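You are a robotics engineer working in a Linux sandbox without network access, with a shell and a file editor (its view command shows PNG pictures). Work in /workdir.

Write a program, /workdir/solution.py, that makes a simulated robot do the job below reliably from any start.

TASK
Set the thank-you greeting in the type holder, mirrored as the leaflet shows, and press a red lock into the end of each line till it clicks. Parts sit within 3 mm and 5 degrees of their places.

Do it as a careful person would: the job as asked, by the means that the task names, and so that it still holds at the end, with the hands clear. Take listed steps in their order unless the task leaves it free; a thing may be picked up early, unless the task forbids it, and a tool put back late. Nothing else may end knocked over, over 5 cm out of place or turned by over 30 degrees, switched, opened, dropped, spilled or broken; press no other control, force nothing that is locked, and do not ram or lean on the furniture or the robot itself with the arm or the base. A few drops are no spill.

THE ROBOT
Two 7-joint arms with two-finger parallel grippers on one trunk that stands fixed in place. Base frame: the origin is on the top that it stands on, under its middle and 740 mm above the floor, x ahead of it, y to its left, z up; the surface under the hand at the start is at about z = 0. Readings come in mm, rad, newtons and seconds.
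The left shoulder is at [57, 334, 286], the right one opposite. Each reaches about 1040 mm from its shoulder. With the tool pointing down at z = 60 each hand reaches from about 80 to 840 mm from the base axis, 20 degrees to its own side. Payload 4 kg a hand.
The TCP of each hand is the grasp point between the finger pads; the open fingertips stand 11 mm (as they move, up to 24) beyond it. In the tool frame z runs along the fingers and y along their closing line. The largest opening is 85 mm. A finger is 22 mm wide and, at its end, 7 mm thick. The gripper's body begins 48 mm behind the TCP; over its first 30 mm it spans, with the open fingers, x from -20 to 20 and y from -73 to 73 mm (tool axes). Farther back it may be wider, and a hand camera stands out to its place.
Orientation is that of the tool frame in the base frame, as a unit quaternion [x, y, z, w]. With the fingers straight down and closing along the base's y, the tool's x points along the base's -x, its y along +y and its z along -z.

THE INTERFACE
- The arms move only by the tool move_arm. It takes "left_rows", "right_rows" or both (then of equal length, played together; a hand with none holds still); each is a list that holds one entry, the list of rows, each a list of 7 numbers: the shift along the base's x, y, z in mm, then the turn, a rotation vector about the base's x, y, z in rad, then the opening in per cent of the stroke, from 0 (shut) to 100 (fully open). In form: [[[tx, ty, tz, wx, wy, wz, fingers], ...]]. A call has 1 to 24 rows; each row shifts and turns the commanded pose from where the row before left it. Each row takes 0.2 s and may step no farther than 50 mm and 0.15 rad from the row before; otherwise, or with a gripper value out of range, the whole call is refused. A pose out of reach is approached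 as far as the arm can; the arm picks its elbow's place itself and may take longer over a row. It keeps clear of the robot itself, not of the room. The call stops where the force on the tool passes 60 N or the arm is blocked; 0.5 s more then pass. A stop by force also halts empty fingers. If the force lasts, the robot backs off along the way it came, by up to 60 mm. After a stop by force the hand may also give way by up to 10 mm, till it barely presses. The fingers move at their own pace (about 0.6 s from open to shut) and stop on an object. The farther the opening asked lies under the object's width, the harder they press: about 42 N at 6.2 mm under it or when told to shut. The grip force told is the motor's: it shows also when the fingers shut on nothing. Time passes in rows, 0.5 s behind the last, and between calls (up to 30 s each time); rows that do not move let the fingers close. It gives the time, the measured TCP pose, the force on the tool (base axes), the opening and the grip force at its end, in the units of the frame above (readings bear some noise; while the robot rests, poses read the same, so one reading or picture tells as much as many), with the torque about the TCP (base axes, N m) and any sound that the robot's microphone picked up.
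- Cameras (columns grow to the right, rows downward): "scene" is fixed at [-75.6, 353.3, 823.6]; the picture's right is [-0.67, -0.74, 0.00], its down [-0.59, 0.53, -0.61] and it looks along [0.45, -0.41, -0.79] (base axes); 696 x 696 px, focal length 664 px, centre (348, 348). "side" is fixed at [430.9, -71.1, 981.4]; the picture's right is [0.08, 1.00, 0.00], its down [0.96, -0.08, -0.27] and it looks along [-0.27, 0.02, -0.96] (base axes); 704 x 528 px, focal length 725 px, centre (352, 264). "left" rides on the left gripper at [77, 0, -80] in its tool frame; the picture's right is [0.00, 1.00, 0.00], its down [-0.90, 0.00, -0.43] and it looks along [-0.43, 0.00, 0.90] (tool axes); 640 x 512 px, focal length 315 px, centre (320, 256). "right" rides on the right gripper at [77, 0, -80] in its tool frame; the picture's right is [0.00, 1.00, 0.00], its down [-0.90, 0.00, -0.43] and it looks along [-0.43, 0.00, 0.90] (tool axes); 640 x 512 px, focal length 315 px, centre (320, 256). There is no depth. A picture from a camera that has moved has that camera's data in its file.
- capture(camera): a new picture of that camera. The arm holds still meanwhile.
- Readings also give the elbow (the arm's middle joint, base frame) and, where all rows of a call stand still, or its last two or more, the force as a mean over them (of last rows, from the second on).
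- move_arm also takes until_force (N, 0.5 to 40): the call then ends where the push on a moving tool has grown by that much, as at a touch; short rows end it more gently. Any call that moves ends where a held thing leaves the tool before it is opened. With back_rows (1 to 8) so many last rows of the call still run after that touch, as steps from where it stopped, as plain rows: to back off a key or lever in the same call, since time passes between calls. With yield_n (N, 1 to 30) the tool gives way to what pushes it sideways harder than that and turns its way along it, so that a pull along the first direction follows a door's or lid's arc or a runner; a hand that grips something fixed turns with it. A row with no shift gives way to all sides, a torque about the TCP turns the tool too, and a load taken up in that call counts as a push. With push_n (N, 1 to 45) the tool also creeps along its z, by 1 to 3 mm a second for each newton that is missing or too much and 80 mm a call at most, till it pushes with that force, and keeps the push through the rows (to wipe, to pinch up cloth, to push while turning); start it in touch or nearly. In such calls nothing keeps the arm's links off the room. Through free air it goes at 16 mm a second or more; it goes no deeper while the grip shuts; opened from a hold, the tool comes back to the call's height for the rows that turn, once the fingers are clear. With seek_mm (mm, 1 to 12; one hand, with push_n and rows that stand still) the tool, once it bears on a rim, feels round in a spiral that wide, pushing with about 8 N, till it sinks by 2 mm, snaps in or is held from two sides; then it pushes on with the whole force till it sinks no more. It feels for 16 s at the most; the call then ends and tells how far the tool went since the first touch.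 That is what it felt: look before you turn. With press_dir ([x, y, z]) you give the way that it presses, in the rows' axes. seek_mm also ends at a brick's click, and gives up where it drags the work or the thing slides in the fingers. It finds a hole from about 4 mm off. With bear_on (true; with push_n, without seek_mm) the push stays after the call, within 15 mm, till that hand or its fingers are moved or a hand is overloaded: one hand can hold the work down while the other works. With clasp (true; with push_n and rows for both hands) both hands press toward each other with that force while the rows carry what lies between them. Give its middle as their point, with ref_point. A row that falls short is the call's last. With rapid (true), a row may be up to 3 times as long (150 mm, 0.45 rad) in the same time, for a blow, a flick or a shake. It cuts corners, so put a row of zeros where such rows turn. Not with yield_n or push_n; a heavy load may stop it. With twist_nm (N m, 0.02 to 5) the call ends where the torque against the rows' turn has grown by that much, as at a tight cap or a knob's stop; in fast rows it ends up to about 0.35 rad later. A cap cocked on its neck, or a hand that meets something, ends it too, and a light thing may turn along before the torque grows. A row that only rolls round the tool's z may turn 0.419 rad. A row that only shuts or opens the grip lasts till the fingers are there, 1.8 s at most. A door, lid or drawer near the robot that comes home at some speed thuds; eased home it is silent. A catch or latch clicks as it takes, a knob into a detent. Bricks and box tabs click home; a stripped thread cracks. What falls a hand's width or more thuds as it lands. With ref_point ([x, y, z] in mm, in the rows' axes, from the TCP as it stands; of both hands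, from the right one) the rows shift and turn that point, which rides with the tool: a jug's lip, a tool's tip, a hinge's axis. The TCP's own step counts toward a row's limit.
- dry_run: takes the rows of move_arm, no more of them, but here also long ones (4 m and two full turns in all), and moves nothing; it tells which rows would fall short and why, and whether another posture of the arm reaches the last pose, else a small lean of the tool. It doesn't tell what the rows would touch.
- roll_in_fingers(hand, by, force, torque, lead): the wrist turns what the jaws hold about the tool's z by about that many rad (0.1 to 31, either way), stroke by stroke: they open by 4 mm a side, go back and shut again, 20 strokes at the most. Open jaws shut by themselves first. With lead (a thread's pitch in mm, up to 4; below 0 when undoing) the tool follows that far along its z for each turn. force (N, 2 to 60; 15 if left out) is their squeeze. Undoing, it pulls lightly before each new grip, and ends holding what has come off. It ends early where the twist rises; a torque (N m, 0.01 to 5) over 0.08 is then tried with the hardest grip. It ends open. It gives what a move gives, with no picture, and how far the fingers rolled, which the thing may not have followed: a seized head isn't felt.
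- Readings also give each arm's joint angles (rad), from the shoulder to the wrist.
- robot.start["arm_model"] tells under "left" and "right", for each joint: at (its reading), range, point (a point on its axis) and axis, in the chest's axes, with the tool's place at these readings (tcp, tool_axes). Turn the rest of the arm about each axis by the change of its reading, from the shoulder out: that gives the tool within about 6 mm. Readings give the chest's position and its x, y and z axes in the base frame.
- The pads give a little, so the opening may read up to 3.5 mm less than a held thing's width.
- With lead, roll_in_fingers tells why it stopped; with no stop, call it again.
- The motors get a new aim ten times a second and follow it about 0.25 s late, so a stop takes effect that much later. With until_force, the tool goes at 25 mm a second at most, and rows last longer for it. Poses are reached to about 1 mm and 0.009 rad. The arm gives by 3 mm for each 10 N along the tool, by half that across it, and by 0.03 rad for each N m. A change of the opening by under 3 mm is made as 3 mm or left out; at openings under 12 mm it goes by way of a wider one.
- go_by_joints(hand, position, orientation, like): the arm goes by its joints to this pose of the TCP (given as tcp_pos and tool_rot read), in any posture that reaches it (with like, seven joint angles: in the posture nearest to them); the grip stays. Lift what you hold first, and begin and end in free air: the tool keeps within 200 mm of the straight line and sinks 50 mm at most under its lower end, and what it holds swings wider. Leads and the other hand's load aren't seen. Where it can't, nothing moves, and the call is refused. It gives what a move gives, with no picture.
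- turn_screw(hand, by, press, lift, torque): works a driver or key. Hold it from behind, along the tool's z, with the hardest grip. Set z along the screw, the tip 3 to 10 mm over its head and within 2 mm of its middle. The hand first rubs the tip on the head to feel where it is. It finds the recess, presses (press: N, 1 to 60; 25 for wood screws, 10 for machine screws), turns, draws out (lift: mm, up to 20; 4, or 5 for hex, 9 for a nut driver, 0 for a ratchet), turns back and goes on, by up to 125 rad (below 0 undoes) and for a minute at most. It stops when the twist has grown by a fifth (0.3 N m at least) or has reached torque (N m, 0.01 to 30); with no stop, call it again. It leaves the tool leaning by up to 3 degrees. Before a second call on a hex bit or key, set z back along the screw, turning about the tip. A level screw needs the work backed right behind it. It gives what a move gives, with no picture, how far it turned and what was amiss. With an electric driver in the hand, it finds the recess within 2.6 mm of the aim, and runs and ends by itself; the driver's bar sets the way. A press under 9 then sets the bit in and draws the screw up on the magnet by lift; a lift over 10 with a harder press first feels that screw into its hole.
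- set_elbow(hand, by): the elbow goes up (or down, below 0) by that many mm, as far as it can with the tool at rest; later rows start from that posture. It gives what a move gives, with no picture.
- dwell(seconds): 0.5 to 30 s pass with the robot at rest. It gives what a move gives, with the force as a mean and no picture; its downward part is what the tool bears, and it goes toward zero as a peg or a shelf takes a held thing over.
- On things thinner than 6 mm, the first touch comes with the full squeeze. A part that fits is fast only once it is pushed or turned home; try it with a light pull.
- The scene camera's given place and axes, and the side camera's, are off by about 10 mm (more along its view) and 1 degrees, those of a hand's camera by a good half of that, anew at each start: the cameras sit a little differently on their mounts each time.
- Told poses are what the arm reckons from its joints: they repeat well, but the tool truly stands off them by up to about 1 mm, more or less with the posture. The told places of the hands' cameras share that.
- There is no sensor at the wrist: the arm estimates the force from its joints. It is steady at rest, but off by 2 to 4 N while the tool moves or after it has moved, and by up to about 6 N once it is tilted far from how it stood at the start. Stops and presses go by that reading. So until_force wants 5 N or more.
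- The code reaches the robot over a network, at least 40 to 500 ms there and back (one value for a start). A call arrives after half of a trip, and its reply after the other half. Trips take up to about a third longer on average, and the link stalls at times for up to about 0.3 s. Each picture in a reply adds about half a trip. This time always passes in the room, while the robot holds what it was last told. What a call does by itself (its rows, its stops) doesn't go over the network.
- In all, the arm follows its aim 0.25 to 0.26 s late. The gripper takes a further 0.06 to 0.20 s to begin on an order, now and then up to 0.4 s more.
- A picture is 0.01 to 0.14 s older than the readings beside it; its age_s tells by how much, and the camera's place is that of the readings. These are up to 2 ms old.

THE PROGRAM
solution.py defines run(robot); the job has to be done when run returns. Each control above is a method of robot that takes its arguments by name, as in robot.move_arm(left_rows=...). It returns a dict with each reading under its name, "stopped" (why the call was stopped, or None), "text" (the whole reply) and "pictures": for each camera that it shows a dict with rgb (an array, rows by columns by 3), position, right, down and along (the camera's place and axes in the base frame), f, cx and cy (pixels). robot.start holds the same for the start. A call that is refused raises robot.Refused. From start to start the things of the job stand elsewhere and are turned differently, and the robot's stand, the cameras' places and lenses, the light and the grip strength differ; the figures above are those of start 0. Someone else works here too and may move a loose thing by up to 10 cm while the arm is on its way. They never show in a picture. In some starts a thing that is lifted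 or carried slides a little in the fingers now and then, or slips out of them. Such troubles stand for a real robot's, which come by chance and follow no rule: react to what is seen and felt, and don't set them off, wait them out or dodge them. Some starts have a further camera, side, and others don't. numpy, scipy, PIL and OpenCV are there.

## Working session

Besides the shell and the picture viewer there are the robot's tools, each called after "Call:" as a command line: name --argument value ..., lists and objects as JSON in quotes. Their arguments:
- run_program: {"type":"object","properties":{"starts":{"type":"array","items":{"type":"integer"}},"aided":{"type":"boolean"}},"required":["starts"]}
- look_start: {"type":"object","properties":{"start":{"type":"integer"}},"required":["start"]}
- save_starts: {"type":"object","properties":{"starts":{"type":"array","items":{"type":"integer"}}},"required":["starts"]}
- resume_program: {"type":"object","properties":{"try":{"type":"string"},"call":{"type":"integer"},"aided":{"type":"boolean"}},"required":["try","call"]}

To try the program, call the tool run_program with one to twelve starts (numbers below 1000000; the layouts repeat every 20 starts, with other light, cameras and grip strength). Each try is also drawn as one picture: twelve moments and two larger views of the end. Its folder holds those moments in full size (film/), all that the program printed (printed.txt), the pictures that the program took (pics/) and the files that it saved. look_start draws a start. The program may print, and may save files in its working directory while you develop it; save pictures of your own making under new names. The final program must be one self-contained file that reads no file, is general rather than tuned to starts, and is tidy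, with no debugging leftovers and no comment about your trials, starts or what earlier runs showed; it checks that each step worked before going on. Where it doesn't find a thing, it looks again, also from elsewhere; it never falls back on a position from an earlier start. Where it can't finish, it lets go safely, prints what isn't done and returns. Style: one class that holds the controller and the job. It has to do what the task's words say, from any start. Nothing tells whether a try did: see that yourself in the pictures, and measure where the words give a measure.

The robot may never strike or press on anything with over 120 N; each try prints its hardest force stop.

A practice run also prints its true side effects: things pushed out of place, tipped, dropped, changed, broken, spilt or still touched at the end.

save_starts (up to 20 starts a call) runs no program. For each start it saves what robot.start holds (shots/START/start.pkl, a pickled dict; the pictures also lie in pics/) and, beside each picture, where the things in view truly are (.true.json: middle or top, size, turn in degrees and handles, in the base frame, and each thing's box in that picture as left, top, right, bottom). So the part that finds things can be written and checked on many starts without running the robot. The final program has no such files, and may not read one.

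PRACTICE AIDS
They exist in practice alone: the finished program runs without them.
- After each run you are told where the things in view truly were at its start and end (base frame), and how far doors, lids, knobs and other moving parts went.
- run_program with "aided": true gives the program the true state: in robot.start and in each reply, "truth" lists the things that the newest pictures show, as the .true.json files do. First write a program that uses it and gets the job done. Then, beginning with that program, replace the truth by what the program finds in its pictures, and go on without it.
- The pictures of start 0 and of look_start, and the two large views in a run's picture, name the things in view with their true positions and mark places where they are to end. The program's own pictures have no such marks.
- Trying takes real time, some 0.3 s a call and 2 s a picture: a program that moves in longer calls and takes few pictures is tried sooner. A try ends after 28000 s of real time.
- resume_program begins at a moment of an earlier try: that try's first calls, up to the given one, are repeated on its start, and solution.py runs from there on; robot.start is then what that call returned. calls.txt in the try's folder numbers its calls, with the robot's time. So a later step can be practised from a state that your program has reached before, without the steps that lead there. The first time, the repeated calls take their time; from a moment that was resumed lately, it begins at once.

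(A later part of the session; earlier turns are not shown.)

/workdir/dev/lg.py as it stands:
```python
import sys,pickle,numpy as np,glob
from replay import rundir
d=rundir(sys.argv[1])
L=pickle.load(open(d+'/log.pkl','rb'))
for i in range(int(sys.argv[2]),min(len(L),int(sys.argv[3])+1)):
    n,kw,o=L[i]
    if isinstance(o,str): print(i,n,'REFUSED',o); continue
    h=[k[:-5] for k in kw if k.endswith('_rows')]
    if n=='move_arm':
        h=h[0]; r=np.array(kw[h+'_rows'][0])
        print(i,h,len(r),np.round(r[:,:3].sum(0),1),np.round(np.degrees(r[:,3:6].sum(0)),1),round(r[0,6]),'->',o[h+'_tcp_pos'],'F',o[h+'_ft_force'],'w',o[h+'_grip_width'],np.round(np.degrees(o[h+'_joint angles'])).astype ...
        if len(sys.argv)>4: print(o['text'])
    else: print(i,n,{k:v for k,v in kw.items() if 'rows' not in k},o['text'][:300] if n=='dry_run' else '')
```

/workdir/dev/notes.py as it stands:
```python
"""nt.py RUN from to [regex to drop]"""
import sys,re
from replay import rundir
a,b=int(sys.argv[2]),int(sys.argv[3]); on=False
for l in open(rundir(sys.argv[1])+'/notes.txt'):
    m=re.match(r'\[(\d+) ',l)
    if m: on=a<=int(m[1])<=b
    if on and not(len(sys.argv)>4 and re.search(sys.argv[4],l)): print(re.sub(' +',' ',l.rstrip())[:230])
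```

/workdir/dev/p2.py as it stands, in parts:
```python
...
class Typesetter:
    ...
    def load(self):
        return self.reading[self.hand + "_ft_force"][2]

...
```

Call:
resume_program --try "012_start3" --call 156

```text
start 3: the program ran to its end; ended at 441 s after 22 calls; force stops 0; side effects: type a is still touched; picture: runs/013_start3/film.png
truly, at the start (base frame, mm): type holder middle [154.0, -115.0, 7.0], turned 172.0 degrees; letter t block middle [235.0, 172.0, 18.0], turned -90.0 degrees; letter h block middle [237.0, -262.0, 18.0], turned 62.0 degrees; letter a block middle [286.0, -323.0, 18.0], turned 23.0 degrees; letter n block middle [235.0, 48.0, 18.0], turned -90.0 degrees; letter k block middle [281.0, 189.0, 18.0], turned 12.0 degrees; heart type block middle [297.0, 34.0, 18.0], turned 43.0 degrees; letter y block middle [293.0, -262.0, 18.0], turned 86.0 degrees; letter o block middle [302.0, 125.0, 18.0], turned 92.0 degrees; letter u block middle [250.0, 130.0, 18.0], turned 163.0 degrees; heart type block middle [230.0, -393.0, 18.0], turned 174.0 degrees; wavy border stamp middle [178.0, -320.0, 18.0], turned -96.0 degrees; line lock middle [191.0, 184.0, 13.0], turned -16.0 degrees; line lock middle [183.0, 110.0, 16.0], turned -90.0 degrees; line lock middle [183.0, 48.0, 16.0], turned -90.0 degrees; type holder leaflet middle [470.0, -102.0, 133.0], turned -89.0 degrees
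truly, at the end (base frame, mm): type holder middle [154.0, -114.0, 7.0], turned 172.0 degrees; letter t block middle [88.0, -147.0, 18.0], turned 172.0 degrees; letter h block middle [113.0, -150.0, 18.0], turned -8.0 degrees; letter a block middle [172.0, -213.0, 61.0], turned 31.0 degrees; letter n block middle [235.0, 48.0, 18.0], turned -90.0 degrees; letter k block middle [281.0, 189.0, 18.0], turned 12.0 degrees; heart type block middle [297.0, 34.0, 18.0], turned 43.0 degrees; letter y block middle [293.0, -262.0, 18.0], turned 86.0 degrees; letter o block middle [302.0, 125.0, 18.0], turned 92.0 degrees; letter u block middle [250.0, 130.0, 18.0], turned 163.0 degrees; heart type block middle [231.0, -394.0, 18.0], turned 174.0 degrees; wavy border stamp middle [178.0, -321.0, 18.0], turned -96.0 degrees; line lock middle [191.0, 184.0, 13.0], turned -15.0 degrees; line lock middle [183.0, 110.0, 16.0], turned -90.0 degrees; line lock middle [183.0, 48.0, 16.0], turned -90.0 degrees; second type board middle [229.0, -326.0, 5.0], turned -96.0 degrees
start [-68.  34.  -4. 119.  90. -11. 116.]
[0. 0. 0. 0. 0. 0. 0.] False  [ 179. -201.   85.]
[0. 0. 3. 0. 0. 0. 0.] True [-0. -0.  1. -0.  2. -0. -2.] [ 207. -192.   80.]
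     back True [-1. -0.  1.  0.  0. -1. -1.]
[0. 0. 0. 0. 6. 0. 0.] True [ 1.  0. -2. -0.  1.  1. -0.] [ 174. -191.   79.]
     back True [-3. -0.  4.  0. -0. -2. -1.]
[ 0.  0.  0.  0. -6.  0.  0.] False  [ 185. -210.   90.]
[  0.   0.   0.   0. -15.   0.   0.] False  [ 197. -222.   97.]
[ 0.  0.  0.  0.  0. -8.  0.] False  [ 142. -212.  104.]
[0. 0. 0. 0. 0. 8. 0.] True [-2. -0.  3. -0.  1. -2. -2.] [ 217. -186.   70.]
     back True [-1. -0.  1.  0. -1. -1.  1.]
[ 0.  0.  0.  0.  0.  0. 15.] True [ 2.  0. -3. -0.  0.  2.  0.] [ 179. -201.   85.]
     back True [-3. -0.  4. -0.  1. -2. -2.]
[ 0.  0.  0.  0.  0.  0. 30.] True [-0.  0.  0. -0.  0. -0. -0.] [ 179. -201.   85.]
     back True [ 0.  0. -0.  0.  0.  0. -0.]
[  0.   0.   0.   0.   0.   0. -15.] False  [ 179. -201.   85.]
[  0.   0.   0.   0.   0.   0. -40.] False  [ 179. -201.   85.]
[ 0. -4.  0.  0.  0.  0.  0.] False  [ 185. -212.  122.]
[5. 0. 0. 0. 0. 0. 0.] False  [ 225. -188.   85.]
[-5.  0.  0.  0.  0.  0.  0.] False  [ 132. -209.   85.]
[0. 0. 0. 0. 0. 0. 0.] False  [ 179. -201.   85.]
every row is in reach
no like True [-104.   55.   64.  117.   78.  -69.   68.]
```

```bash
cd /workdir; python3 dev/notes.py 12.1 436 475 | cut -c1-220; python3 dev/lg.py 12.1 448 466 | grep -v go_by | cut -c1-260
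```

```text
[439 741s] confirm lock (260.2 159.7 12.0 y60.1 t89.8)
[439 741s] -> lock(260.7 160.4 12.9 y60.4 t90.0) s0.77 o0.80 l1.00 H
[441 744s] lower 0.1 xy [-0.5 -0. ]
[442 745s] fingers 0 26.0 [-2.6, 2.2, 0.5]
[448 758s] held 1 lock(259.6 159.0 72.4 y90.2 t2.2) s0.75 o0.88 l1.00 change [-0.44, -0.01, 0.82, -0.02, -2.32, 0.05]
[450 761s] lower 6.9 xy [-0.2 0.7] touch
[450 761s] PRINT Trying again: something is in the way under the lock.
[453 763s] held 1 lock(239.5 160.1 74.5 y89.8 t0.2) s0.76 o0.89 l0.98 change [0.19, -0.01, 0.35, -0.03, -0.02, 0.07]
[455 766s] lower 7.5 xy [ 0.3 -0.5] touch
[455 766s] PRINT Trying again: something is in the way under the lock.
[458 768s] held 1 lock(220.2 159.8 74.4 y90.0 t0.2) s0.77 o0.90 l0.98 change [-0.44, -0.0, 0.46, -0.01, -0.17, -0.02]
[460 771s] lower 7.1 xy [ 0.1 -0.6] touch
[460 771s] PRINT Trying again: something is in the way under the lock.
[463 773s] held 1 lock(220.2 179.3 74.7 y90.1 t0.1) s0.76 o0.89 l0.99 change [0.03, -0.01, -0.01, -0.03, -0.06, 0.09]
[465 777s] lower 2.1 xy [-0.4 0.6] touch
[466 778s] fingers 32.0 31.9 [-1.6, 3.5, 2.1]
[468 780s] fingers 85.0 85.3 [-1.8, 3.2, -2.0]
448 capture {'camera': 'right'} 
449 right 2 [  0.3   0.2 -31.2] [ 2.2 -0.1 -0.2] 0 -> [260.2, 138.7, 55.3] F [-0.9, 1.9, -1.0] w 26.0 [42, 59, -2, 136, 41, -72, 13] [330.1, -92.1, 504.0] 
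450 right 8 [ -0.2  -0.3 -33.3] [0.3 0.2 0.2] 0 -> [259.8, 139.1, 36.9] F [-1.5, 2.5, 1.0] w 26.0 [42, 62, -3, 135, 40, -73, 14] [338.9, -83.8, 482.9] stopped in row 7 (right hand): the force on the tool changed by as muc
451 right 3 [ 0.   0.  48.1] [0. 0. 0.] 0 -> [260.4, 138.7, 84.9] F [-0.5, 4.1, -1.0] w 26.0 [41, 53, -4, 137, 42, -67, 10] [318.0, -113.1, 536.8] 
453 capture {'camera': 'right'} 
454 right 2 [  0.5  -0.4 -32.5] [ 0.2 -0.1  0.2] 0 -> [241.0, 137.6, 55.2] F [-1.0, 2.0, -1.6] w 26.0 [45, 60, -2, 138, 39, -75, 15] [322.9, -79.1, 497.0] 
455 right 8 [ -1.    0.4 -33.2] [-0.   0.1 -0.2] 0 -> [240.3, 137.5, 37.5] F [-1.6, 2.4, -1.9] w 26.0 [45, 63, -3, 137, 38, -76, 16] [331.0, -70.0, 474.9] stopped in row 7 (right hand): the force on the tool changed by as muc
456 right 3 [ 0.   0.  47.5] [0. 0. 0.] 0 -> [239.3, 137.4, 85.0] F [-0.9, 3.8, -2.4] w 26.0 [44, 54, -4, 140, 39, -71, 12] [309.1, -97.9, 533.1] 
458 capture {'camera': 'right'} 
459 right 2 [ -0.2  -0.2 -32.4] [ 0.2  0.  -0. ] 0 -> [219.8, 137.6, 55.5] F [-0.1, 1.5, 0.0] w 26.0 [48, 61, -3, 141, 35, -78, 16] [310.2, -61.0, 490.9] 
460 right 8 [  0.2   0.1 -32.9] [ 0.1 -0.  -0.1] 0 -> [220.1, 137.1, 37.7] F [-1.7, 3.5, -0.8] w 26.0 [48, 64, -2, 140, 35, -80, 17] [315.8, -50.1, 469.2] stopped in row 7 (right hand): the force on the tool changed by as muc
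461 right 3 [ 0.   0.  47.3] [0. 0. 0.] 0 -> [219.4, 137.5, 84.7] F [-0.1, 2.3, -1.0] w 26.0 [48, 55, -3, 142, 35, -75, 14] [296.0, -79.0, 527.6] 
463 capture {'camera': 'right'} 
464 right 2 [ -0.3   0.3 -32.8] [ 0.1 -0.1 -0.1] 0 -> [220.1, 158.4, 56.2] F [-1.4, 3.7, -0.7] w 26.0 [51, 60, -2, 138, 33, -76, 13] [293.1, -51.2, 497.9] 
465 right 8 [ -0.1  -0.7 -33.7] [ 0.  -0.1  0.1] 0 -> [219.6, 158.3, 32.6] F [-3.5, 1.6, 4.5] w 26.0 [51, 64, -3, 137, 32, -78, 15] [301.9, -39.8, 470.9] stopped in row 8 (right hand): the force on the tool changed by as muc
466 right 1 [0. 0. 0.] [0. 0. 0.] 38 -> [219.5, 158.0, 32.9] F [-1.6, 3.5, 2.1] w 31.9 [51, 64, -3, 137, 32, -78, 15] [302.0, -40.0, 470.0] 
```

```bash
cd /workdir; python3 dev/vw.py 12.1 2 439 448 458 463; grep -n "survey\|board" runs/012_start1/notes.txt | head -20 | cut -c1-200; python3 - <<'E'
import sys; sys.path.insert(0,'dev')
from vw import *
L=load('12.1')
for i in (450,455,465): print(L[i][2]['text'][:900]); print()
E
```

```text
9:[23 73s] survey left 
10:      board(234.2 209.9 0.0 y89.9 t0.0) s0.57 o0.62 l0.00 
28:[44 138s] survey right 
29:      board(238.2 -203.3 0.0 y88.6 t0.0) s0.57 o0.60 l0.00 
192:[271 466s] survey left 
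195:[276 483s] survey left 
304:[477 795s] survey right
381:[601 978s] survey left
time_s: 760.6
left_tcp_pos: [481.6, 404.4, 503.6]
left_tool_rot: [0.95, 0.086, 0.298, -0.026]
left_ft_force: [0.6, -1.4, 0.0]
left_moment: [0.0, -0.23, 0.01]
left_grip_width: 85.3
left_finger_force: 0.0
left_joint angles: [-0.182, -0.138, -0.003, 1.532, 0.0, 1.14, -0.002]
left_elbow: [1.8, 325.0, 702.9]
right_tcp_pos: [259.8, 139.1, 36.9]
right_tool_rot: [0.607, 0.606, 0.364, -0.363]
right_ft_force: [-1.5, 2.5, 1.0]
right_moment: [-0.33, 0.08, -0.16]
right_grip_width: 26.0
right_finger_force: 39.3
right_joint angles: [0.737, 1.086, -0.047, 2.354, 0.705, -1.269, 0.253]
right_elbow: [338.9, -83.8, 482.9]
right joints allow a turn about the tool's z of: [5.585, -3.665]
chest position: [-0.1, -0.0, 285.8]
chest axes: [[1.0, 0.0, 0.0], [0.0, 1.0, 0.0], [0.0, 0.0, 1.0]]
stopped in row 7 (right hand): the force on the tool changed by as much as was asked; the commanded pose now lies on the row'

time_s: 765.9
left_tcp_pos: [481.7, 404.3, 503.6]
left_tool_rot: [0.95, 0.086, 0.298, -0.026]
left_ft_force: [0.8, -1.6, -0.1]
left_moment: [0.02, -0.2, 0.02]
left_grip_width: 85.3
left_finger_force: 0.0
left_joint angles: [-0.182, -0.138, -0.003, 1.532, 0.0, 1.14, -0.002]
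left_elbow: [1.8, 325.0, 702.9]
right_tcp_pos: [240.3, 137.5, 37.5]
right_tool_rot: [0.603, 0.607, 0.365, -0.366]
right_ft_force: [-1.6, 2.4, -1.9]
right_moment: [-0.02, -0.06, -0.21]
right_grip_width: 26.0
right_finger_force: 38.7
right_joint angles: [0.778, 1.105, -0.044, 2.395, 0.67, -1.332, 0.283]
right_elbow: [331.0, -70.0, 474.9]
right joints allow a turn about the tool's z of: [5.585, -3.665]
chest position: [-0.1, -0.0, 285.8]
chest axes: [[1.0, 0.0, 0.0], [0.0, 1.0, 0.0], [0.0, 0.0, 1.0]]
stopped in row 7 (right hand): the force on the tool changed by as much as was asked; the commanded pose now lies on the ro

time_s: 776.6
left_tcp_pos: [481.6, 404.4, 503.6]
left_tool_rot: [0.95, 0.086, 0.298, -0.026]
left_ft_force: [0.7, -1.6, -0.1]
left_moment: [0.03, -0.23, 0.02]
left_grip_width: 85.3
left_finger_force: 0.0
left_joint angles: [-0.182, -0.138, -0.003, 1.532, 0.0, 1.14, -0.002]
left_elbow: [1.8, 325.0, 702.9]
right_tcp_pos: [219.6, 158.3, 32.6]
right_tool_rot: [0.605, 0.607, 0.366, -0.364]
right_ft_force: [-3.5, 1.6, 4.5]
right_moment: [-0.41, -0.15, -0.48]
right_grip_width: 26.0
right_finger_force: 38.7
right_joint angles: [0.892, 1.115, -0.045, 2.384, 0.564, -1.353, 0.255]
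right_elbow: [301.9, -39.8, 470.9]
right joints allow a turn about the tool's z of: [5.411, -3.84]
chest position: [-0.1, -0.0, 285.8]
chest axes: [[1.0, 0.0, 0.0], [0.0, 1.0, 0.0], [0.0, 0.0, 1.0]]
stopped in row 8 (right hand): the force on the tool changed by as much as was asked; the commanded pose now lies on the ro
```

View /workdir/pics/x.png

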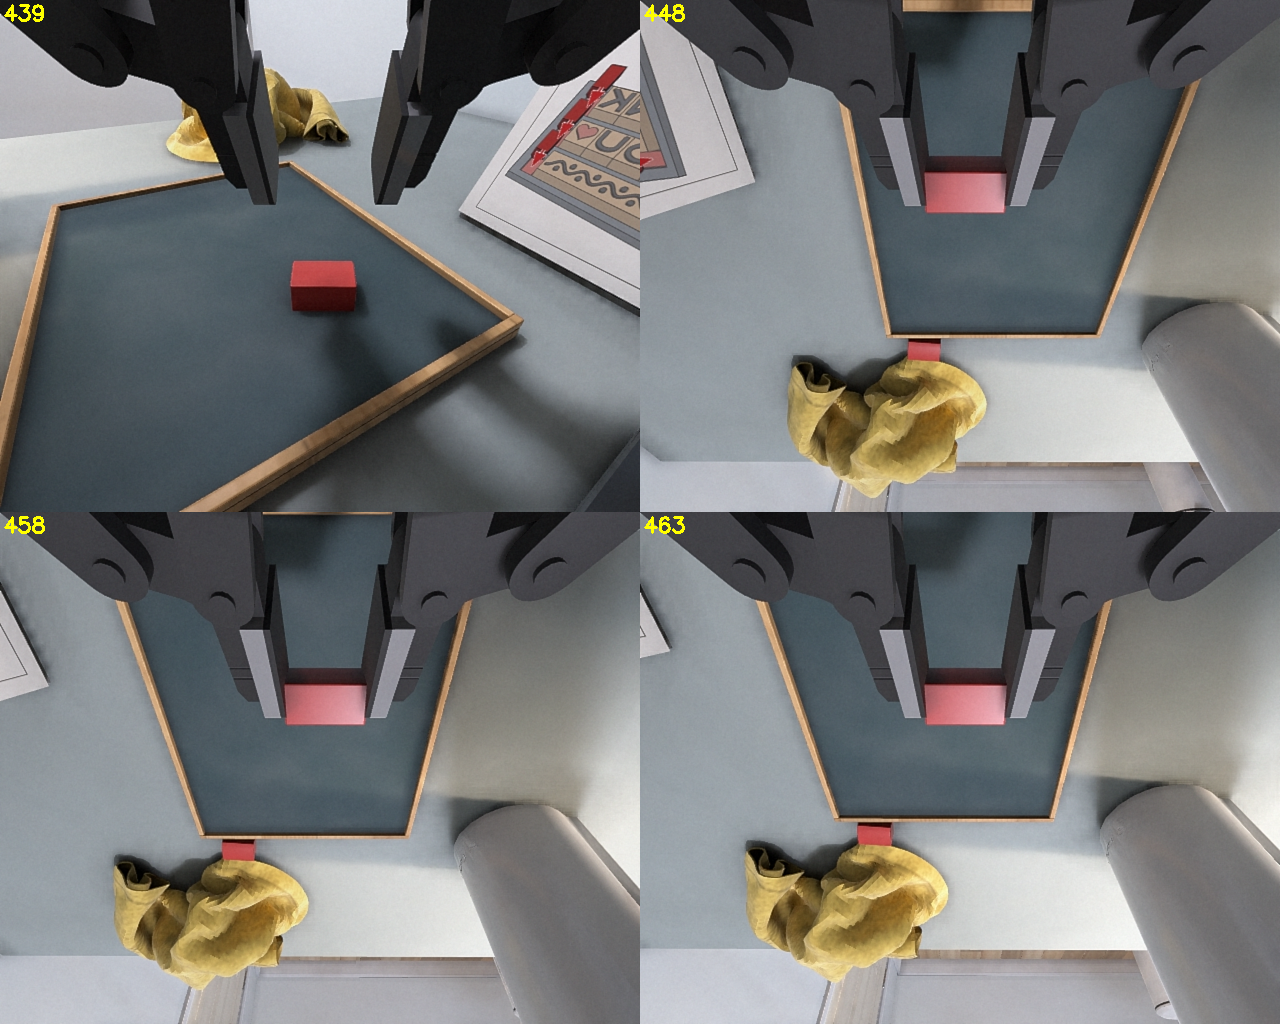

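```bash
cd /workdir; python3 - <<'E'
import sys; sys.path.insert(0,'dev')
from vw import *
L=load('12.1')
for i in range(446,468):
    o=L[i][2]
    if 'right_moment' in o: print(i,L[i][0],o['right_tcp_pos'],o['right_ft_force'],o['right_moment'],o['right_grip_width'],(o['stopped'] or '')[:400])
E
grep -n "holder True" runs/012_start1/notes.txt | tail -1; grep -h -B1 -A3 "t[0-9]\.[0-9]) pitch -30" runs/012_start*/notes.txt | grep PLAN | cut -c1-200; sed -n '/^def gripper_boxes/,/^def /p' dev/p1.py
```

```text
446 go_by_joints [262.0, 139.6, 85.3] [-0.3, 2.5, -1.3] [-0.17, -0.05, -0.09] 26.0 
447 go_by_joints [259.7, 138.2, 87.2] [-1.4, 3.4, -1.1] [-0.2, 0.01, -0.18] 26.0 
449 move_arm [260.2, 138.7, 55.3] [-0.9, 1.9, -1.0] [-0.02, -0.06, -0.16] 26.0 
450 move_arm [259.8, 139.1, 36.9] [-1.5, 2.5, 1.0] [-0.33, 0.08, -0.16] 26.0 stopped in row 7 (right hand): the force on the tool changed by as much as was asked; the commanded pose now lies on the row's line, as far along as the tool got
451 move_arm [260.4, 138.7, 84.9] [-0.5, 4.1, -1.0] [-0.33, -0.06, -0.09] 26.0 
452 go_by_joints [239.5, 138.4, 88.5] [-1.1, 4.0, -0.6] [-0.35, 0.03, -0.21] 26.0 
454 move_arm [241.0, 137.6, 55.2] [-1.0, 2.0, -1.6] [0.02, 0.02, -0.23] 26.0 
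455 move_arm [240.3, 137.5, 37.5] [-1.6, 2.4, -1.9] [-0.02, -0.06, -0.21] 26.0 stopped in row 7 (right hand): the force on the tool changed by as much as was asked; the commanded pose now lies on the row's line, as far along as the tool got
456 move_arm [239.3, 137.4, 85.0] [-0.9, 3.8, -2.4] [-0.06, 0.08, -0.14] 26.0 
457 go_by_joints [220.2, 137.9, 89.0] [-2.0, 2.2, -2.5] [0.24, -0.16, -0.39] 26.0 
459 move_arm [219.8, 137.6, 55.5] [-0.1, 1.5, 0.0] [-0.09, 0.0, 0.04] 26.0 
460 move_arm [220.1, 137.1, 37.7] [-1.7, 3.5, -0.8] [-0.16, -0.03, -0.21] 26.0 stopped in row 7 (right hand): the force on the tool changed by as much as was asked; the commanded pose now lies on the row's line, as far along as the tool got
461 move_arm [219.4, 137.5, 84.7] [-0.1, 2.3, -1.0] [-0.02, 0.0, -0.04] 26.0 
462 go_by_joints [220.3, 157.4, 89.3] [-1.0, 1.9, -1.4] [0.09, 0.02, -0.34] 26.0 
464 move_arm [220.1, 158.4, 56.2] [-1.4, 3.7, -0.7] [-0.31, -0.1, 0.05] 26.0 
465 move_arm [219.6, 158.3, 32.6] [-3.5, 1.6, 4.5] [-0.41, -0.15, -0.48] 26.0 stopped in row 8 (right hand): the force on the tool changed by as much as was asked; the commanded pose now lies on the row's line, as far along as the tool got
466 move_arm [219.5, 158.0, 32.9] [-1.6, 3.5, 2.1] [-0.21, -0.06, -0.26] 31.9 
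467 move_arm [219.4, 156.7, 90.9] [-1.7, 3.3, -2.0] [-0.05, 0.02, -0.44] 31.9 
379:[601 978s]   holder True holder(234.3 -1.5 -0.0 y-178.0 t0.1) s0.61 o0.68 l0.00
[318 578s] PLAN lock right lock (190.4 238.4 13.0 y145.4 t90.0) -> (200.0 239.7 16.0 y90.0 t0.0) pitch -30 cost 100 [43, 47, 64] [-25, -69, -5]
[435 732s] PLAN lock right lock (260.2 159.7 12.0 y60.1 t89.8) -> (260.0 159.7 16.0 y90.0 t0.0) pitch -30 cost 131 [23, -14, 167] [-40, -72, -12]
[545 882s] PLAN lock left lock (219.7 260.9 12.0 y-119.9 t89.8) -> (280.0 179.7 16.0 y90.0 t0.0) pitch -30 cost 176 [-44, 29, 2] [-71, 51, -156]
[303 587s] PLAN lock right lock (280.6 205.6 13.2 y-60.0 t90.1) -> (280.0 205.1 16.0 y90.0 t0.0) pitch -30 cost 121 [-19, 93, -38] [-40, -65, -5]
[427 760s] PLAN lock right lock (260.0 125.4 12.2 y30.0 t90.1) -> (260.0 125.1 16.0 y90.0 t0.0) pitch -30 cost 107 [85, -23, 143] [-44, -75, -17]
[146 383s] PLAN A left A (158.9 -191.9 13.0 y-7.8 t90.0) -> (240.0 -289.3 16.3 y180.0 t0.0) pitch -30 cost 104 [56, -15, 148] [29, -59, -1]
[482 987s] PLAN lock right lock (239.8 151.8 12.0 y0.2 t90.1) -> (220.0 150.7 16.0 y120.0 t0.0) pitch -30 cost 110 [-48, 42, -52] [-85, -60, 4]
[379 677s] PLAN lock right lock (260.0 204.8 12.1 y-60.0 t90.2) -> (260.0 204.6 16.0 y90.0 t0.0) pitch -30 cost 133 [-19, 92, -36] [-36, -67, -6]
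def gripper_boxes(opening, margin=0.0):
    """Pads, finger backs, links and palm in the tool frame."""
    inner, tip = opening / 2, fingertip(opening)
    boxes = [box(-21, 21, -45, 45, -78, -48), box(-38, 38, -38, 38, -150, -78)]
    for s in (-1, 1):
        boxes += [box(-11, 11, s * inner, s * (inner + 6.8), tip - 38, tip),
                  box(-7.5, 7.5, s * (inner + 6.8), s * (inner + 12.8), tip - 38, tip - 4),
                  box(-19.5, 19.5, s * (inner - 3), s * (inner + 36), -78, tip - 38)]
    return [(middle, half + margin) for middle, half in boxes]


def placed(pose, boxes):
```

```bash
cd /workdir; for r in runs/00[89]_start* runs/012_start*; do echo $r $(grep "holder True" $r/notes.txt | tail -1 | cut -c1-80); grep -A16 "pitch -30" $r/notes.txt | grep "PLAN\|lower.*touch" | cut -c1-150; done; sed -n 1,75p dev/p1.py
```

```text
runs/008_start0 [703 896s] holder True holder(260.7 -67.0 -0.4 y-81.8 t0.0) s0.79 o0.82 l0.00
[663 837s] PLAN lock right lock (218.3 175.7 12.8 y37.1 t90.3) -> (320.0 144.9 16.0 y-120.0 t0.0) pitch -30 cost 103 roll 129 177
[663 837s] PLAN lock right lock (218.3 175.7 12.8 y37.1 t90.3) -> (320.0 144.9 16.0 y-120.0 t0.0) pitch -30 cost 103 roll 129 177
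[673 858s]   lower 0.1 xy [ 0.7 -0.1] touch
[676 860s] PLAN lock right lock (320.9 144.7 16.2 y-120.5 t0.4) -> slot pitch 0 cost 13 roll 178 213
[688 878s]   lower 2.1 xy [0.  0.4] touch
runs/009_start1 [458 541s] holder True holder(235.6 -0.9 -0.3 y-178.2 t0.1) s0.83 o0.84 l0.00
[284 374s] PLAN lock left lock (189.9 238.1 13.1 y144.8 t90.0) -> (280.0 -160.7 16.0 y120.0 t0.0) pitch -30 cost 129 roll 180 192
[294 390s]   lower -0.2 xy [ 0.6 -0.3] touch
[297 392s] PLAN lock left lock (280.6 -160.9 15.7 y-59.8 t0.3) -> slot pitch 0 cost 19 roll 186 58
[308 407s]   lower 0.2 xy [ 0.5 -0.3] touch
[330 428s] PLAN lock left lock (290.1 329.8 6.9 y-95.7 t90.0) -> (280.0 -160.7 16.0 y120.0 t0.0) pitch -30 cost 138 roll 231 192
[341 448s]   lower 7.6 xy [0.1 0.4] touch
[347 454s]   lower 1.1 xy [ 1.  -0.3] touch
runs/009_start2 [131 195s] holder True holder(223.0 -42.2 -0.0 y2.1 t0.0) s0.82 o0.88 l0.00
runs/009_start3 [331 525s] holder True holder(154.1 -115.5 -0.3 y172.4 t0.2) s0.72 o0.75 l0.00
runs/009_start4 [305 399s] holder True holder(173.4 -85.3 0.1 y9.0 t0.1) s0.72 o0.74 l0.00
runs/012_start1 [601 978s] holder True holder(234.3 -1.5 -0.0 y-178.0 t0.1) s0.61 o0.68 l0.00
[318 578s] PLAN lock right lock (190.4 238.4 13.0 y145.4 t90.0) -> (200.0 239.7 16.0 y90.0 t0.0) pitch -30 cost 100 [43, 47, 64] [-25, -69, -5]
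[338 617s]   lower -0.8 xy [0.2 1. ] touch
[340 619s] PLAN lock right lock (200.1 240.7 15.3 y90.1 t0.3) -> slot pitch 0 cost 27 [0, 52, -14] [0, 27, -133]
[435 732s] PLAN lock right lock (260.2 159.7 12.0 y60.1 t89.8) -> (260.0 159.7 16.0 y90.0 t0.0) pitch -30 cost 131 [23, -14, 167] [-40, -72, -12]
[450 761s]   lower 6.9 xy [-0.2  0.7] touch
[455 766s]   lower 7.5 xy [ 0.3 -0.5] touch
[460 771s]   lower 7.1 xy [ 0.1 -0.6] touch
[465 777s]   lower 2.1 xy [-0.4  0.6] touch
[545 882s] PLAN lock left lock (219.7 260.9 12.0 y-119.9 t89.8) -> (280.0 179.7 16.0 y90.0 t0.0) pitch -30 cost 176 [-44, 29, 2] [-71, 51, -156]
[565 917s]   lower 1.8 xy [-0.8 -0.2] touch
[567 919s] PLAN lock left lock (279.2 179.4 17.9 y-90.0 t0.1) -> slot pitch 0 cost 19 [0, 13, 57] [0, 26, 128]
runs/012_start2 [344 647s] holder True holder(222.3 -41.5 0.4 y2.3 t0.1) s0.88 o0.87 l0.00
[303 587s] PLAN lock right lock (280.6 205.6 13.2 y-60.0 t90.1) -> (280.0 205.1 16.0 y90.0 t0.0) pitch -30 cost 121 [-19, 93, -38] [-40, -65, -5]
[322 616s]   lower -0.6 xy [0.1 0.4] touch
[324 618s] PLAN lock right lock (280.1 205.6 15.5 y-90.2 t0.5) -> slot pitch 0 cost 21 [0, 52, -22] [0, 22, -108]
[427 760s] PLAN lock right lock (260.0 125.4 12.2 y30.0 t90.1) -> (260.0 125.1 16.0 y90.0 t0.0) pitch -30 cost 107 [85, -23, 143] [-44, -75, -17]
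runs/012_start3 [538 1077s] holder True holder(153.9 -114.9 -0.2 y172.6 t0.0) s0.72 o0.75 l0.0
[124 306s] PLAN A left A (174.8 -198.6 18.9 y23.8 t152.5) -> (280.0 -169.3 14.0 y90.0 t90.0) pitch -30 cost 90 [-17, 81, -95] [42, -69, 9]
[146 383s] PLAN A left A (158.9 -191.9 13.0 y-7.8 t90.0) -> (240.0 -289.3 16.3 y180.0 t0.0) pitch -30 cost 104 [56, -15, 148] [29, -59, -1]
[166 422s]   lower 0.4 xy [ 0.5 -0.5] touch
[482 987s] PLAN lock right lock (239.8 151.8 12.0 y0.2 t90.1) -> (220.0 150.7 16.0 y120.0 t0.0) pitch -30 cost 110 [-48, 42, -52] [-85, -60, 4]
[499 1019s]   lower -0.9 xy [0.5 1.3] touch
[501 1022s] PLAN lock right lock (220.4 152.0 15.2 y120.0 t0.2) -> slot pitch 0 cost 18 [0, 41, -49] [0, 17, -117]
runs/012_start4 [439 781s] holder True holder(174.5 -86.4 0.4 y9.2 t0.2) s0.64 o0.70 l0.00
[379 677s] PLAN lock right lock (260.0 204.8 12.1 y-60.0 t90.2) -> (260.0 204.6 16.0 y90.0 t0.0) pitch -30 cost 133 [-19, 92, -36] [-36, -67, -6]
[398 712s]   lower -1.2 xy [-1.2 -0.1] touch
[400 714s] PLAN lock left lock (258.7 204.6 14.9 y-89.7 t0.4) -> slot pitch -12 cost 94 [24, 23, 23] [-19, 40, -70]
"""Sets the mirrored thank-you greeting in the type holder and locks its three lines.

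Everything is found with the two hand cameras, by fitting the edges of small models of the
holder, the boards and the parts. The holder also serves to calibrate both cameras.
Lengths are in mm, angles in degrees, and a pose is a 4 x 4 matrix.
"""
import functools
import itertools
from types import SimpleNamespace as Record

import cv2
import numpy as np
from scipy.optimize import least_squares
from scipy.spatial.transform import Rotation

# The job. In the holder's frame the white arrows lie at +x and the first line at +y.
LINES = (("T", "H", "A", "N", "K"), ("heart", "Y", "O", "U", "heart"), ("border",))
WIDTH = {"T": 24, "H": 26, "A": 28, "N": 26, "K": 25, "Y": 27, "O": 28, "U": 26,
         "heart": 24, "border": 129, "lock": 14}
BLOCKS = tuple(kind for kind in WIDTH if kind != "lock")
SAME_BOTH_WAYS = ("H", "N", "O", "lock")
DEPTH, BODY, RELIEF, LOCK_HEIGHT = 26.0, 20.6, 2.3, 20.0
LINE_Y = (41.0, 0.0, -41.0)
HOLDER_X, HOLDER_Y, RAIL, FLOOR = 82.3, 63.0, 13.0, 6.0
CHANNEL_X, CHANNEL_Y = 72.4, 14.3
ARROW_X, PATCH_X, LOCK_X = 78.4, -58.9, -64.7
BOARD_X, BOARD_Y, BOARD_RIM, BOARD_FLOOR, BOARD_TOP = 105.0, 85.0, 4.0, 6.0, 9.0
AREA = (40, 480, -500, 500)

X, Y, Z = np.eye(3)
SHARP, CREASE, OUTLINE, PAINT = range(4)
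NO_TINT, LESS_WOOD, LESS_RED = (0, 0, 0), (-1, 0, 1), (-1, 1, 0)
LIGHTER, DARKER = (1, 1, 0), (-1, -1, -1)


# ---------------------------------------------------------------- poses

def frame(rotation=np.eye(3), origin=(0, 0, 0)):
    pose = np.eye(4)
    pose[:3, :3], pose[:3, 3] = rotation, origin
    return pose


def turn(axis, angle):
    return frame(Rotation.from_rotvec(np.multiply(axis, angle), degrees=True).as_matrix())


def shift(x=0.0, y=0.0, z=0.0):
    return frame(origin=(x, y, z))


def level(x, y, z, yaw):
    return shift(x, y, z) @ turn(Z, yaw)


def twist(six):
    return frame(Rotation.from_rotvec(six[3:], degrees=True).as_matrix(), six[:3])


def apply(pose, points):
    return np.asarray(points) @ pose[:3, :3].T + pose[:3, 3]


def inverse(pose):
    return frame(pose[:3, :3].T, -pose[:3, :3].T @ pose[:3, 3])


def unit(vectors):
    vectors = np.asarray(vectors, float)
    return vectors / np.maximum(np.linalg.norm(vectors, axis=-1, keepdims=True), 1e-9)


def bearing(vector):
    return np.degrees(np.arctan2(vector[1], vector[0]))
```

```bash
cd /workdir; python3 - <<'E'
import sys; sys.path.insert(0,'dev')
from vw import *
for run,idx in (('12.1',(338,450,455,460,465,565)),('12.2',(322,)),('12.3',(166,499)),('12.4',(398,)),('9.1',(294,341,347))):
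    L=load(run)
    for i in idx:
        n,kw,o=L[i]; h=[k[:-5] for k in kw if k.endswith('_rows')][0]; p=L[i-1][2]
        rows=np.array(kw[h+'_rows'][0])
        print(run,i,len(rows),rows[0,2].round(2),'dt %.2f'%(o['time_s']-p['time_s']),'dz %.1f'%(o[h+'_tcp_pos'][2]-p[h+'_tcp_pos'][2]),p[h+'_ft_force'],o[h+'_ft_force'],o['stopped'][:17], o['stopped'][150:], [l for l in o['text'].split('\n')[21:]][-2:] if 0 else '')
E
```

```text
12.1 338 8 -4.28 dt 2.30 dz -27.1 [-1.1, 2.9, -1.6] [-2.8, 2.0, 1.3] stopped in row 8  he tool got 
12.1 450 8 -4.17 dt 2.00 dz -18.4 [-0.9, 1.9, -1.0] [-1.5, 2.5, 1.0] stopped in row 7  he tool got 
12.1 455 8 -4.16 dt 1.90 dz -17.7 [-1.0, 2.0, -1.6] [-1.6, 2.4, -1.9] stopped in row 7  he tool got 
12.1 460 8 -4.12 dt 1.90 dz -17.8 [-0.1, 1.5, 0.0] [-1.7, 3.5, -0.8] stopped in row 7  he tool got 
12.1 465 8 -4.21 dt 2.30 dz -23.6 [-1.4, 3.7, -0.7] [-3.5, 1.6, 4.5] stopped in row 8  he tool got 
12.1 565 8 -4.21 dt 2.20 dz -23.8 [0.2, -2.4, 2.5] [1.0, -0.5, 5.4] stopped in row 8  e tool got 
12.2 322 8 -4.22 dt 2.50 dz -26.4 [1.7, 1.0, 0.4] [2.2, 1.4, 1.3] stopped in row 8  he tool got 
12.3 166 8 -4.1 dt 2.60 dz -24.4 [1.1, 0.5, -0.4] [3.4, 1.8, 0.1] stopped in row 8  e tool got 
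12.3 499 8 -4.2 dt 2.60 dz -26.5 [0.7, -0.2, 1.4] [1.3, -1.4, 2.0] stopped in row 8  he tool got 
12.4 398 8 -4.25 dt 2.50 dz -27.2 [0.2, 0.2, -0.6] [1.6, -1.5, 1.8] stopped in row 8  he tool got 
9.1 294 8 -4.23 dt 2.30 dz -26.1 [0.1, -0.8, 4.4] [1.6, -0.7, 3.4] stopped in row 8  e tool got 
9.1 341 8 -4.26 dt 1.90 dz -18.5 [-0.6, -1.3, 2.4] [0.2, -2.0, 4.2] stopped in row 7  e tool got 
9.1 347 8 -4.29 dt 2.20 dz -25.2 [0.6, -1.1, 2.7] [-1.1, -2.0, 3.1] stopped in row 8  e tool got 
```

```bash
cd /workdir; python3 dev/notes.py 12.3 96 150 | cut -c1-260; python3 dev/vw.py 12.3 3 116 119 123 128 133 140
```

```text
[96 230s] lower 0.2 xy [ 0.1 -0.4]
[97 232s] lower 0.2 xy [-0. 0.] touch
[99 235s] fingers 30.0 29.5 [2.0, 2.2, 0.6]
[101 236s] holder True holder(153.5 -115.0 0.1 y172.4 t0.2) s0.73 o0.86 l0.00
[101 236s] confirm H (113.5 -150.9 17.0 y172.6 t0.2)
[101 236s] -> H(113.1 -151.2 16.5 y172.5 t0.1) s0.69 o0.78 l0.87 H(116.3 -151.6 23.3 y174.3 t0.0) s0.44 o0.48 l0.77 H [35.28, 41.26, 16.39, -0.13, -0.07, 0.07]
[101 236s] PLAN A left A (286.7 -323.8 16.4 y24.0 t0.0) -> slot pitch 0 cost 32 [0, 73, 85] [0, 40, -73]
[102 238s] fingers 32.0 32.9 [1.3, 0.3, 0.2]
[105 248s] confirm A (286.7 -323.8 16.4 y24.0 t0.0)
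[105 248s] -> A(286.2 -323.7 16.5 y23.6 t0.0) s0.76 o0.80 l0.89 H
[107 252s] lower -0.7 xy [-0.4 -0. ]
[108 253s] fingers 0 25.9 [0.6, 1.4, 0.3]
[111 262s] STOP stopped (left hand): the held thing left the tool; the commanded pose is now the measured one
[111 262s] PRINT Trying again: the A slipped out of the fingers.
[113 265s] fingers 85.0 84.7 [0.4, 0.0, -1.5]
[115 273s] holder True holder(154.3 -115.2 -0.2 y172.4 t0.2) s0.86 o0.88 l0.00
[115 273s] last H(113.7 -151.6 16.2 y172.5 t0.1) s0.77 o0.81 l0.98 T(88.7 -148.5 16.1 y172.5 t0.1) s0.81 o0.80 l0.96
[115 273s] survey left
 N(235.5 48.4 16.3 y89.8 t0.0) s0.68 o0.69 l0.79
 lock(183.1 47.9 16.0 y90.2 t0.1) s0.65 o0.76 l1.00
[115 273s] inspect ['T', 'H'] min 9
[115 273s] search A
[115 273s] fingers 85.0 84.7 [1.0, 0.3, 0.8]
[118 286s] survey left
 border(177.6 -321.2 16.8 y-95.8 t0.3) s0.86 o0.86 l0.86
[118 286s] examine A [ 175. -198. 18.]
[118 286s] fingers 85.0 84.7 [2.6, 0.8, 1.1]
[120 291s] fingers 85.0 84.7 [-0.5, -0.4, 0.4]
[122 299s] fingers 85.0 84.7 [1.6, -0.4, 1.0]
[124 306s] => A(174.8 -198.6 18.9 y23.8 t152.5) s0.76 o0.77 l0.70 | A(174.8 -198.6 18.9 y23.8 t152.5) s0.76 o0.77 l0.70 up[0, 0, -1] lean27 A(174.3 -198.6 17.3 y122.7 t121.2) s0.26 o0.39 l0.69 up[1, 0, 0] lean31
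[124 306s] PLAN A left A (174.8 -198.6 18.9 y23.8 t152.5) -> (280.0 -169.3 14.0 y90.0 t90.0) pitch -30 cost 90 [-17, 81, -95] [42, -69, 9]
[125 314s] fingers 32.0 32.4 [1.2, 1.4, 1.4]
[128 326s] confirm A (174.8 -198.6 18.9 y23.8 t152.5)
[128 326s] -> A(175.2 -198.2 19.2 y-156.2 t152.8) s0.82 o0.87 l0.70 A(175.2 -198.2 19.2 y23.8 t152.8) s0.82 o0.87 l0.70 H [-31.76, 79.5, 19.22, 49.73, -160.81, 39.43]
[130 330s] lower -0.3 xy [-0. -0.]
[131 332s] fingers 0 0.0 [2.6, 0.1, 5.1]
[132 334s] fingers 32.0 31.9 [1.5, 0.3, 1.1]
[134 335s] last A(175.2 -198.2 19.2 y-156.2 t152.8) s0.82 o0.87 l0.70 A(175.2 -198.2 19.2 y23.8 t152.8) s0.82 o0.87 l0.70
[134 335s] survey left
[134 335s] PRINT Trying again: the fingers missed the A.
[135 338s] fingers 85.0 85.2 [1.1, 1.1, -0.1]
[137 350s] holder True holder(154.4 -115.0 -0.2 y172.4 t0.1) s0.85 o0.88 l0.00
[137 350s] last H(113.8 -151.4 16.2 y172.5 t0.1) s0.79 o0.81 l0.98 T(88.8 -148.3 16.1 y172.4 t0.1) s0.83 o0.82 l0.96
[137 350s] survey left
 N(235.7 48.6 16.3 y89.7 t0.0) s0.69 o0.73 l0.78
 lock(183.5 48.1 16.0 y91.1 t0.1) s0.63 o0.68 l1.00
[137 350s] inspect ['T', 'H'] min 9
[137 350s] search A
[137 350s] fingers 85.0 85.2 [2.5, -0.5, 0.8]
[140 362s] survey left
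 border(177.4 -321.9 16.8 y-95.6 t0.4) s0.85 o0.84 l0.84
[140 362s] examine A [ 158. -192. 18.]
[140 362s] fingers 85.0 85.2 [1.5, 1.1, -0.5]
[142 368s] fingers 85.0 85.2 [0.8, 0.1, 2.0]
[144 375s] fingers 85.0 85.2 [0.3, 1.5, 1.6]
[146 383s] => A(158.9 -191.9 13.0 y-7.8 t90.0) s0.67 o0.69 l0.68 | A(158.9 -192.0 13.0 y-7.6 t91.1) s0.67 o0.71 l0.68 up[0, -1, 0] lean1 A(158.9 -192.1 13.0 y-7.6 t89.2) s0.57 o0.63 l0.44 up[0, 1, 0] lean1
[146 383s] PLAN A left A (158.9 -191.9 13.0 y-7.8 t90.0) -> (240.0 -289.3 16.3 y180.0 t0.0) pitch -30 cost 104 [56, -15, 148] [29, -59, -1]
[147 390s] fingers 34.0 34.3 [1.3, 1.8, -0.7]
```

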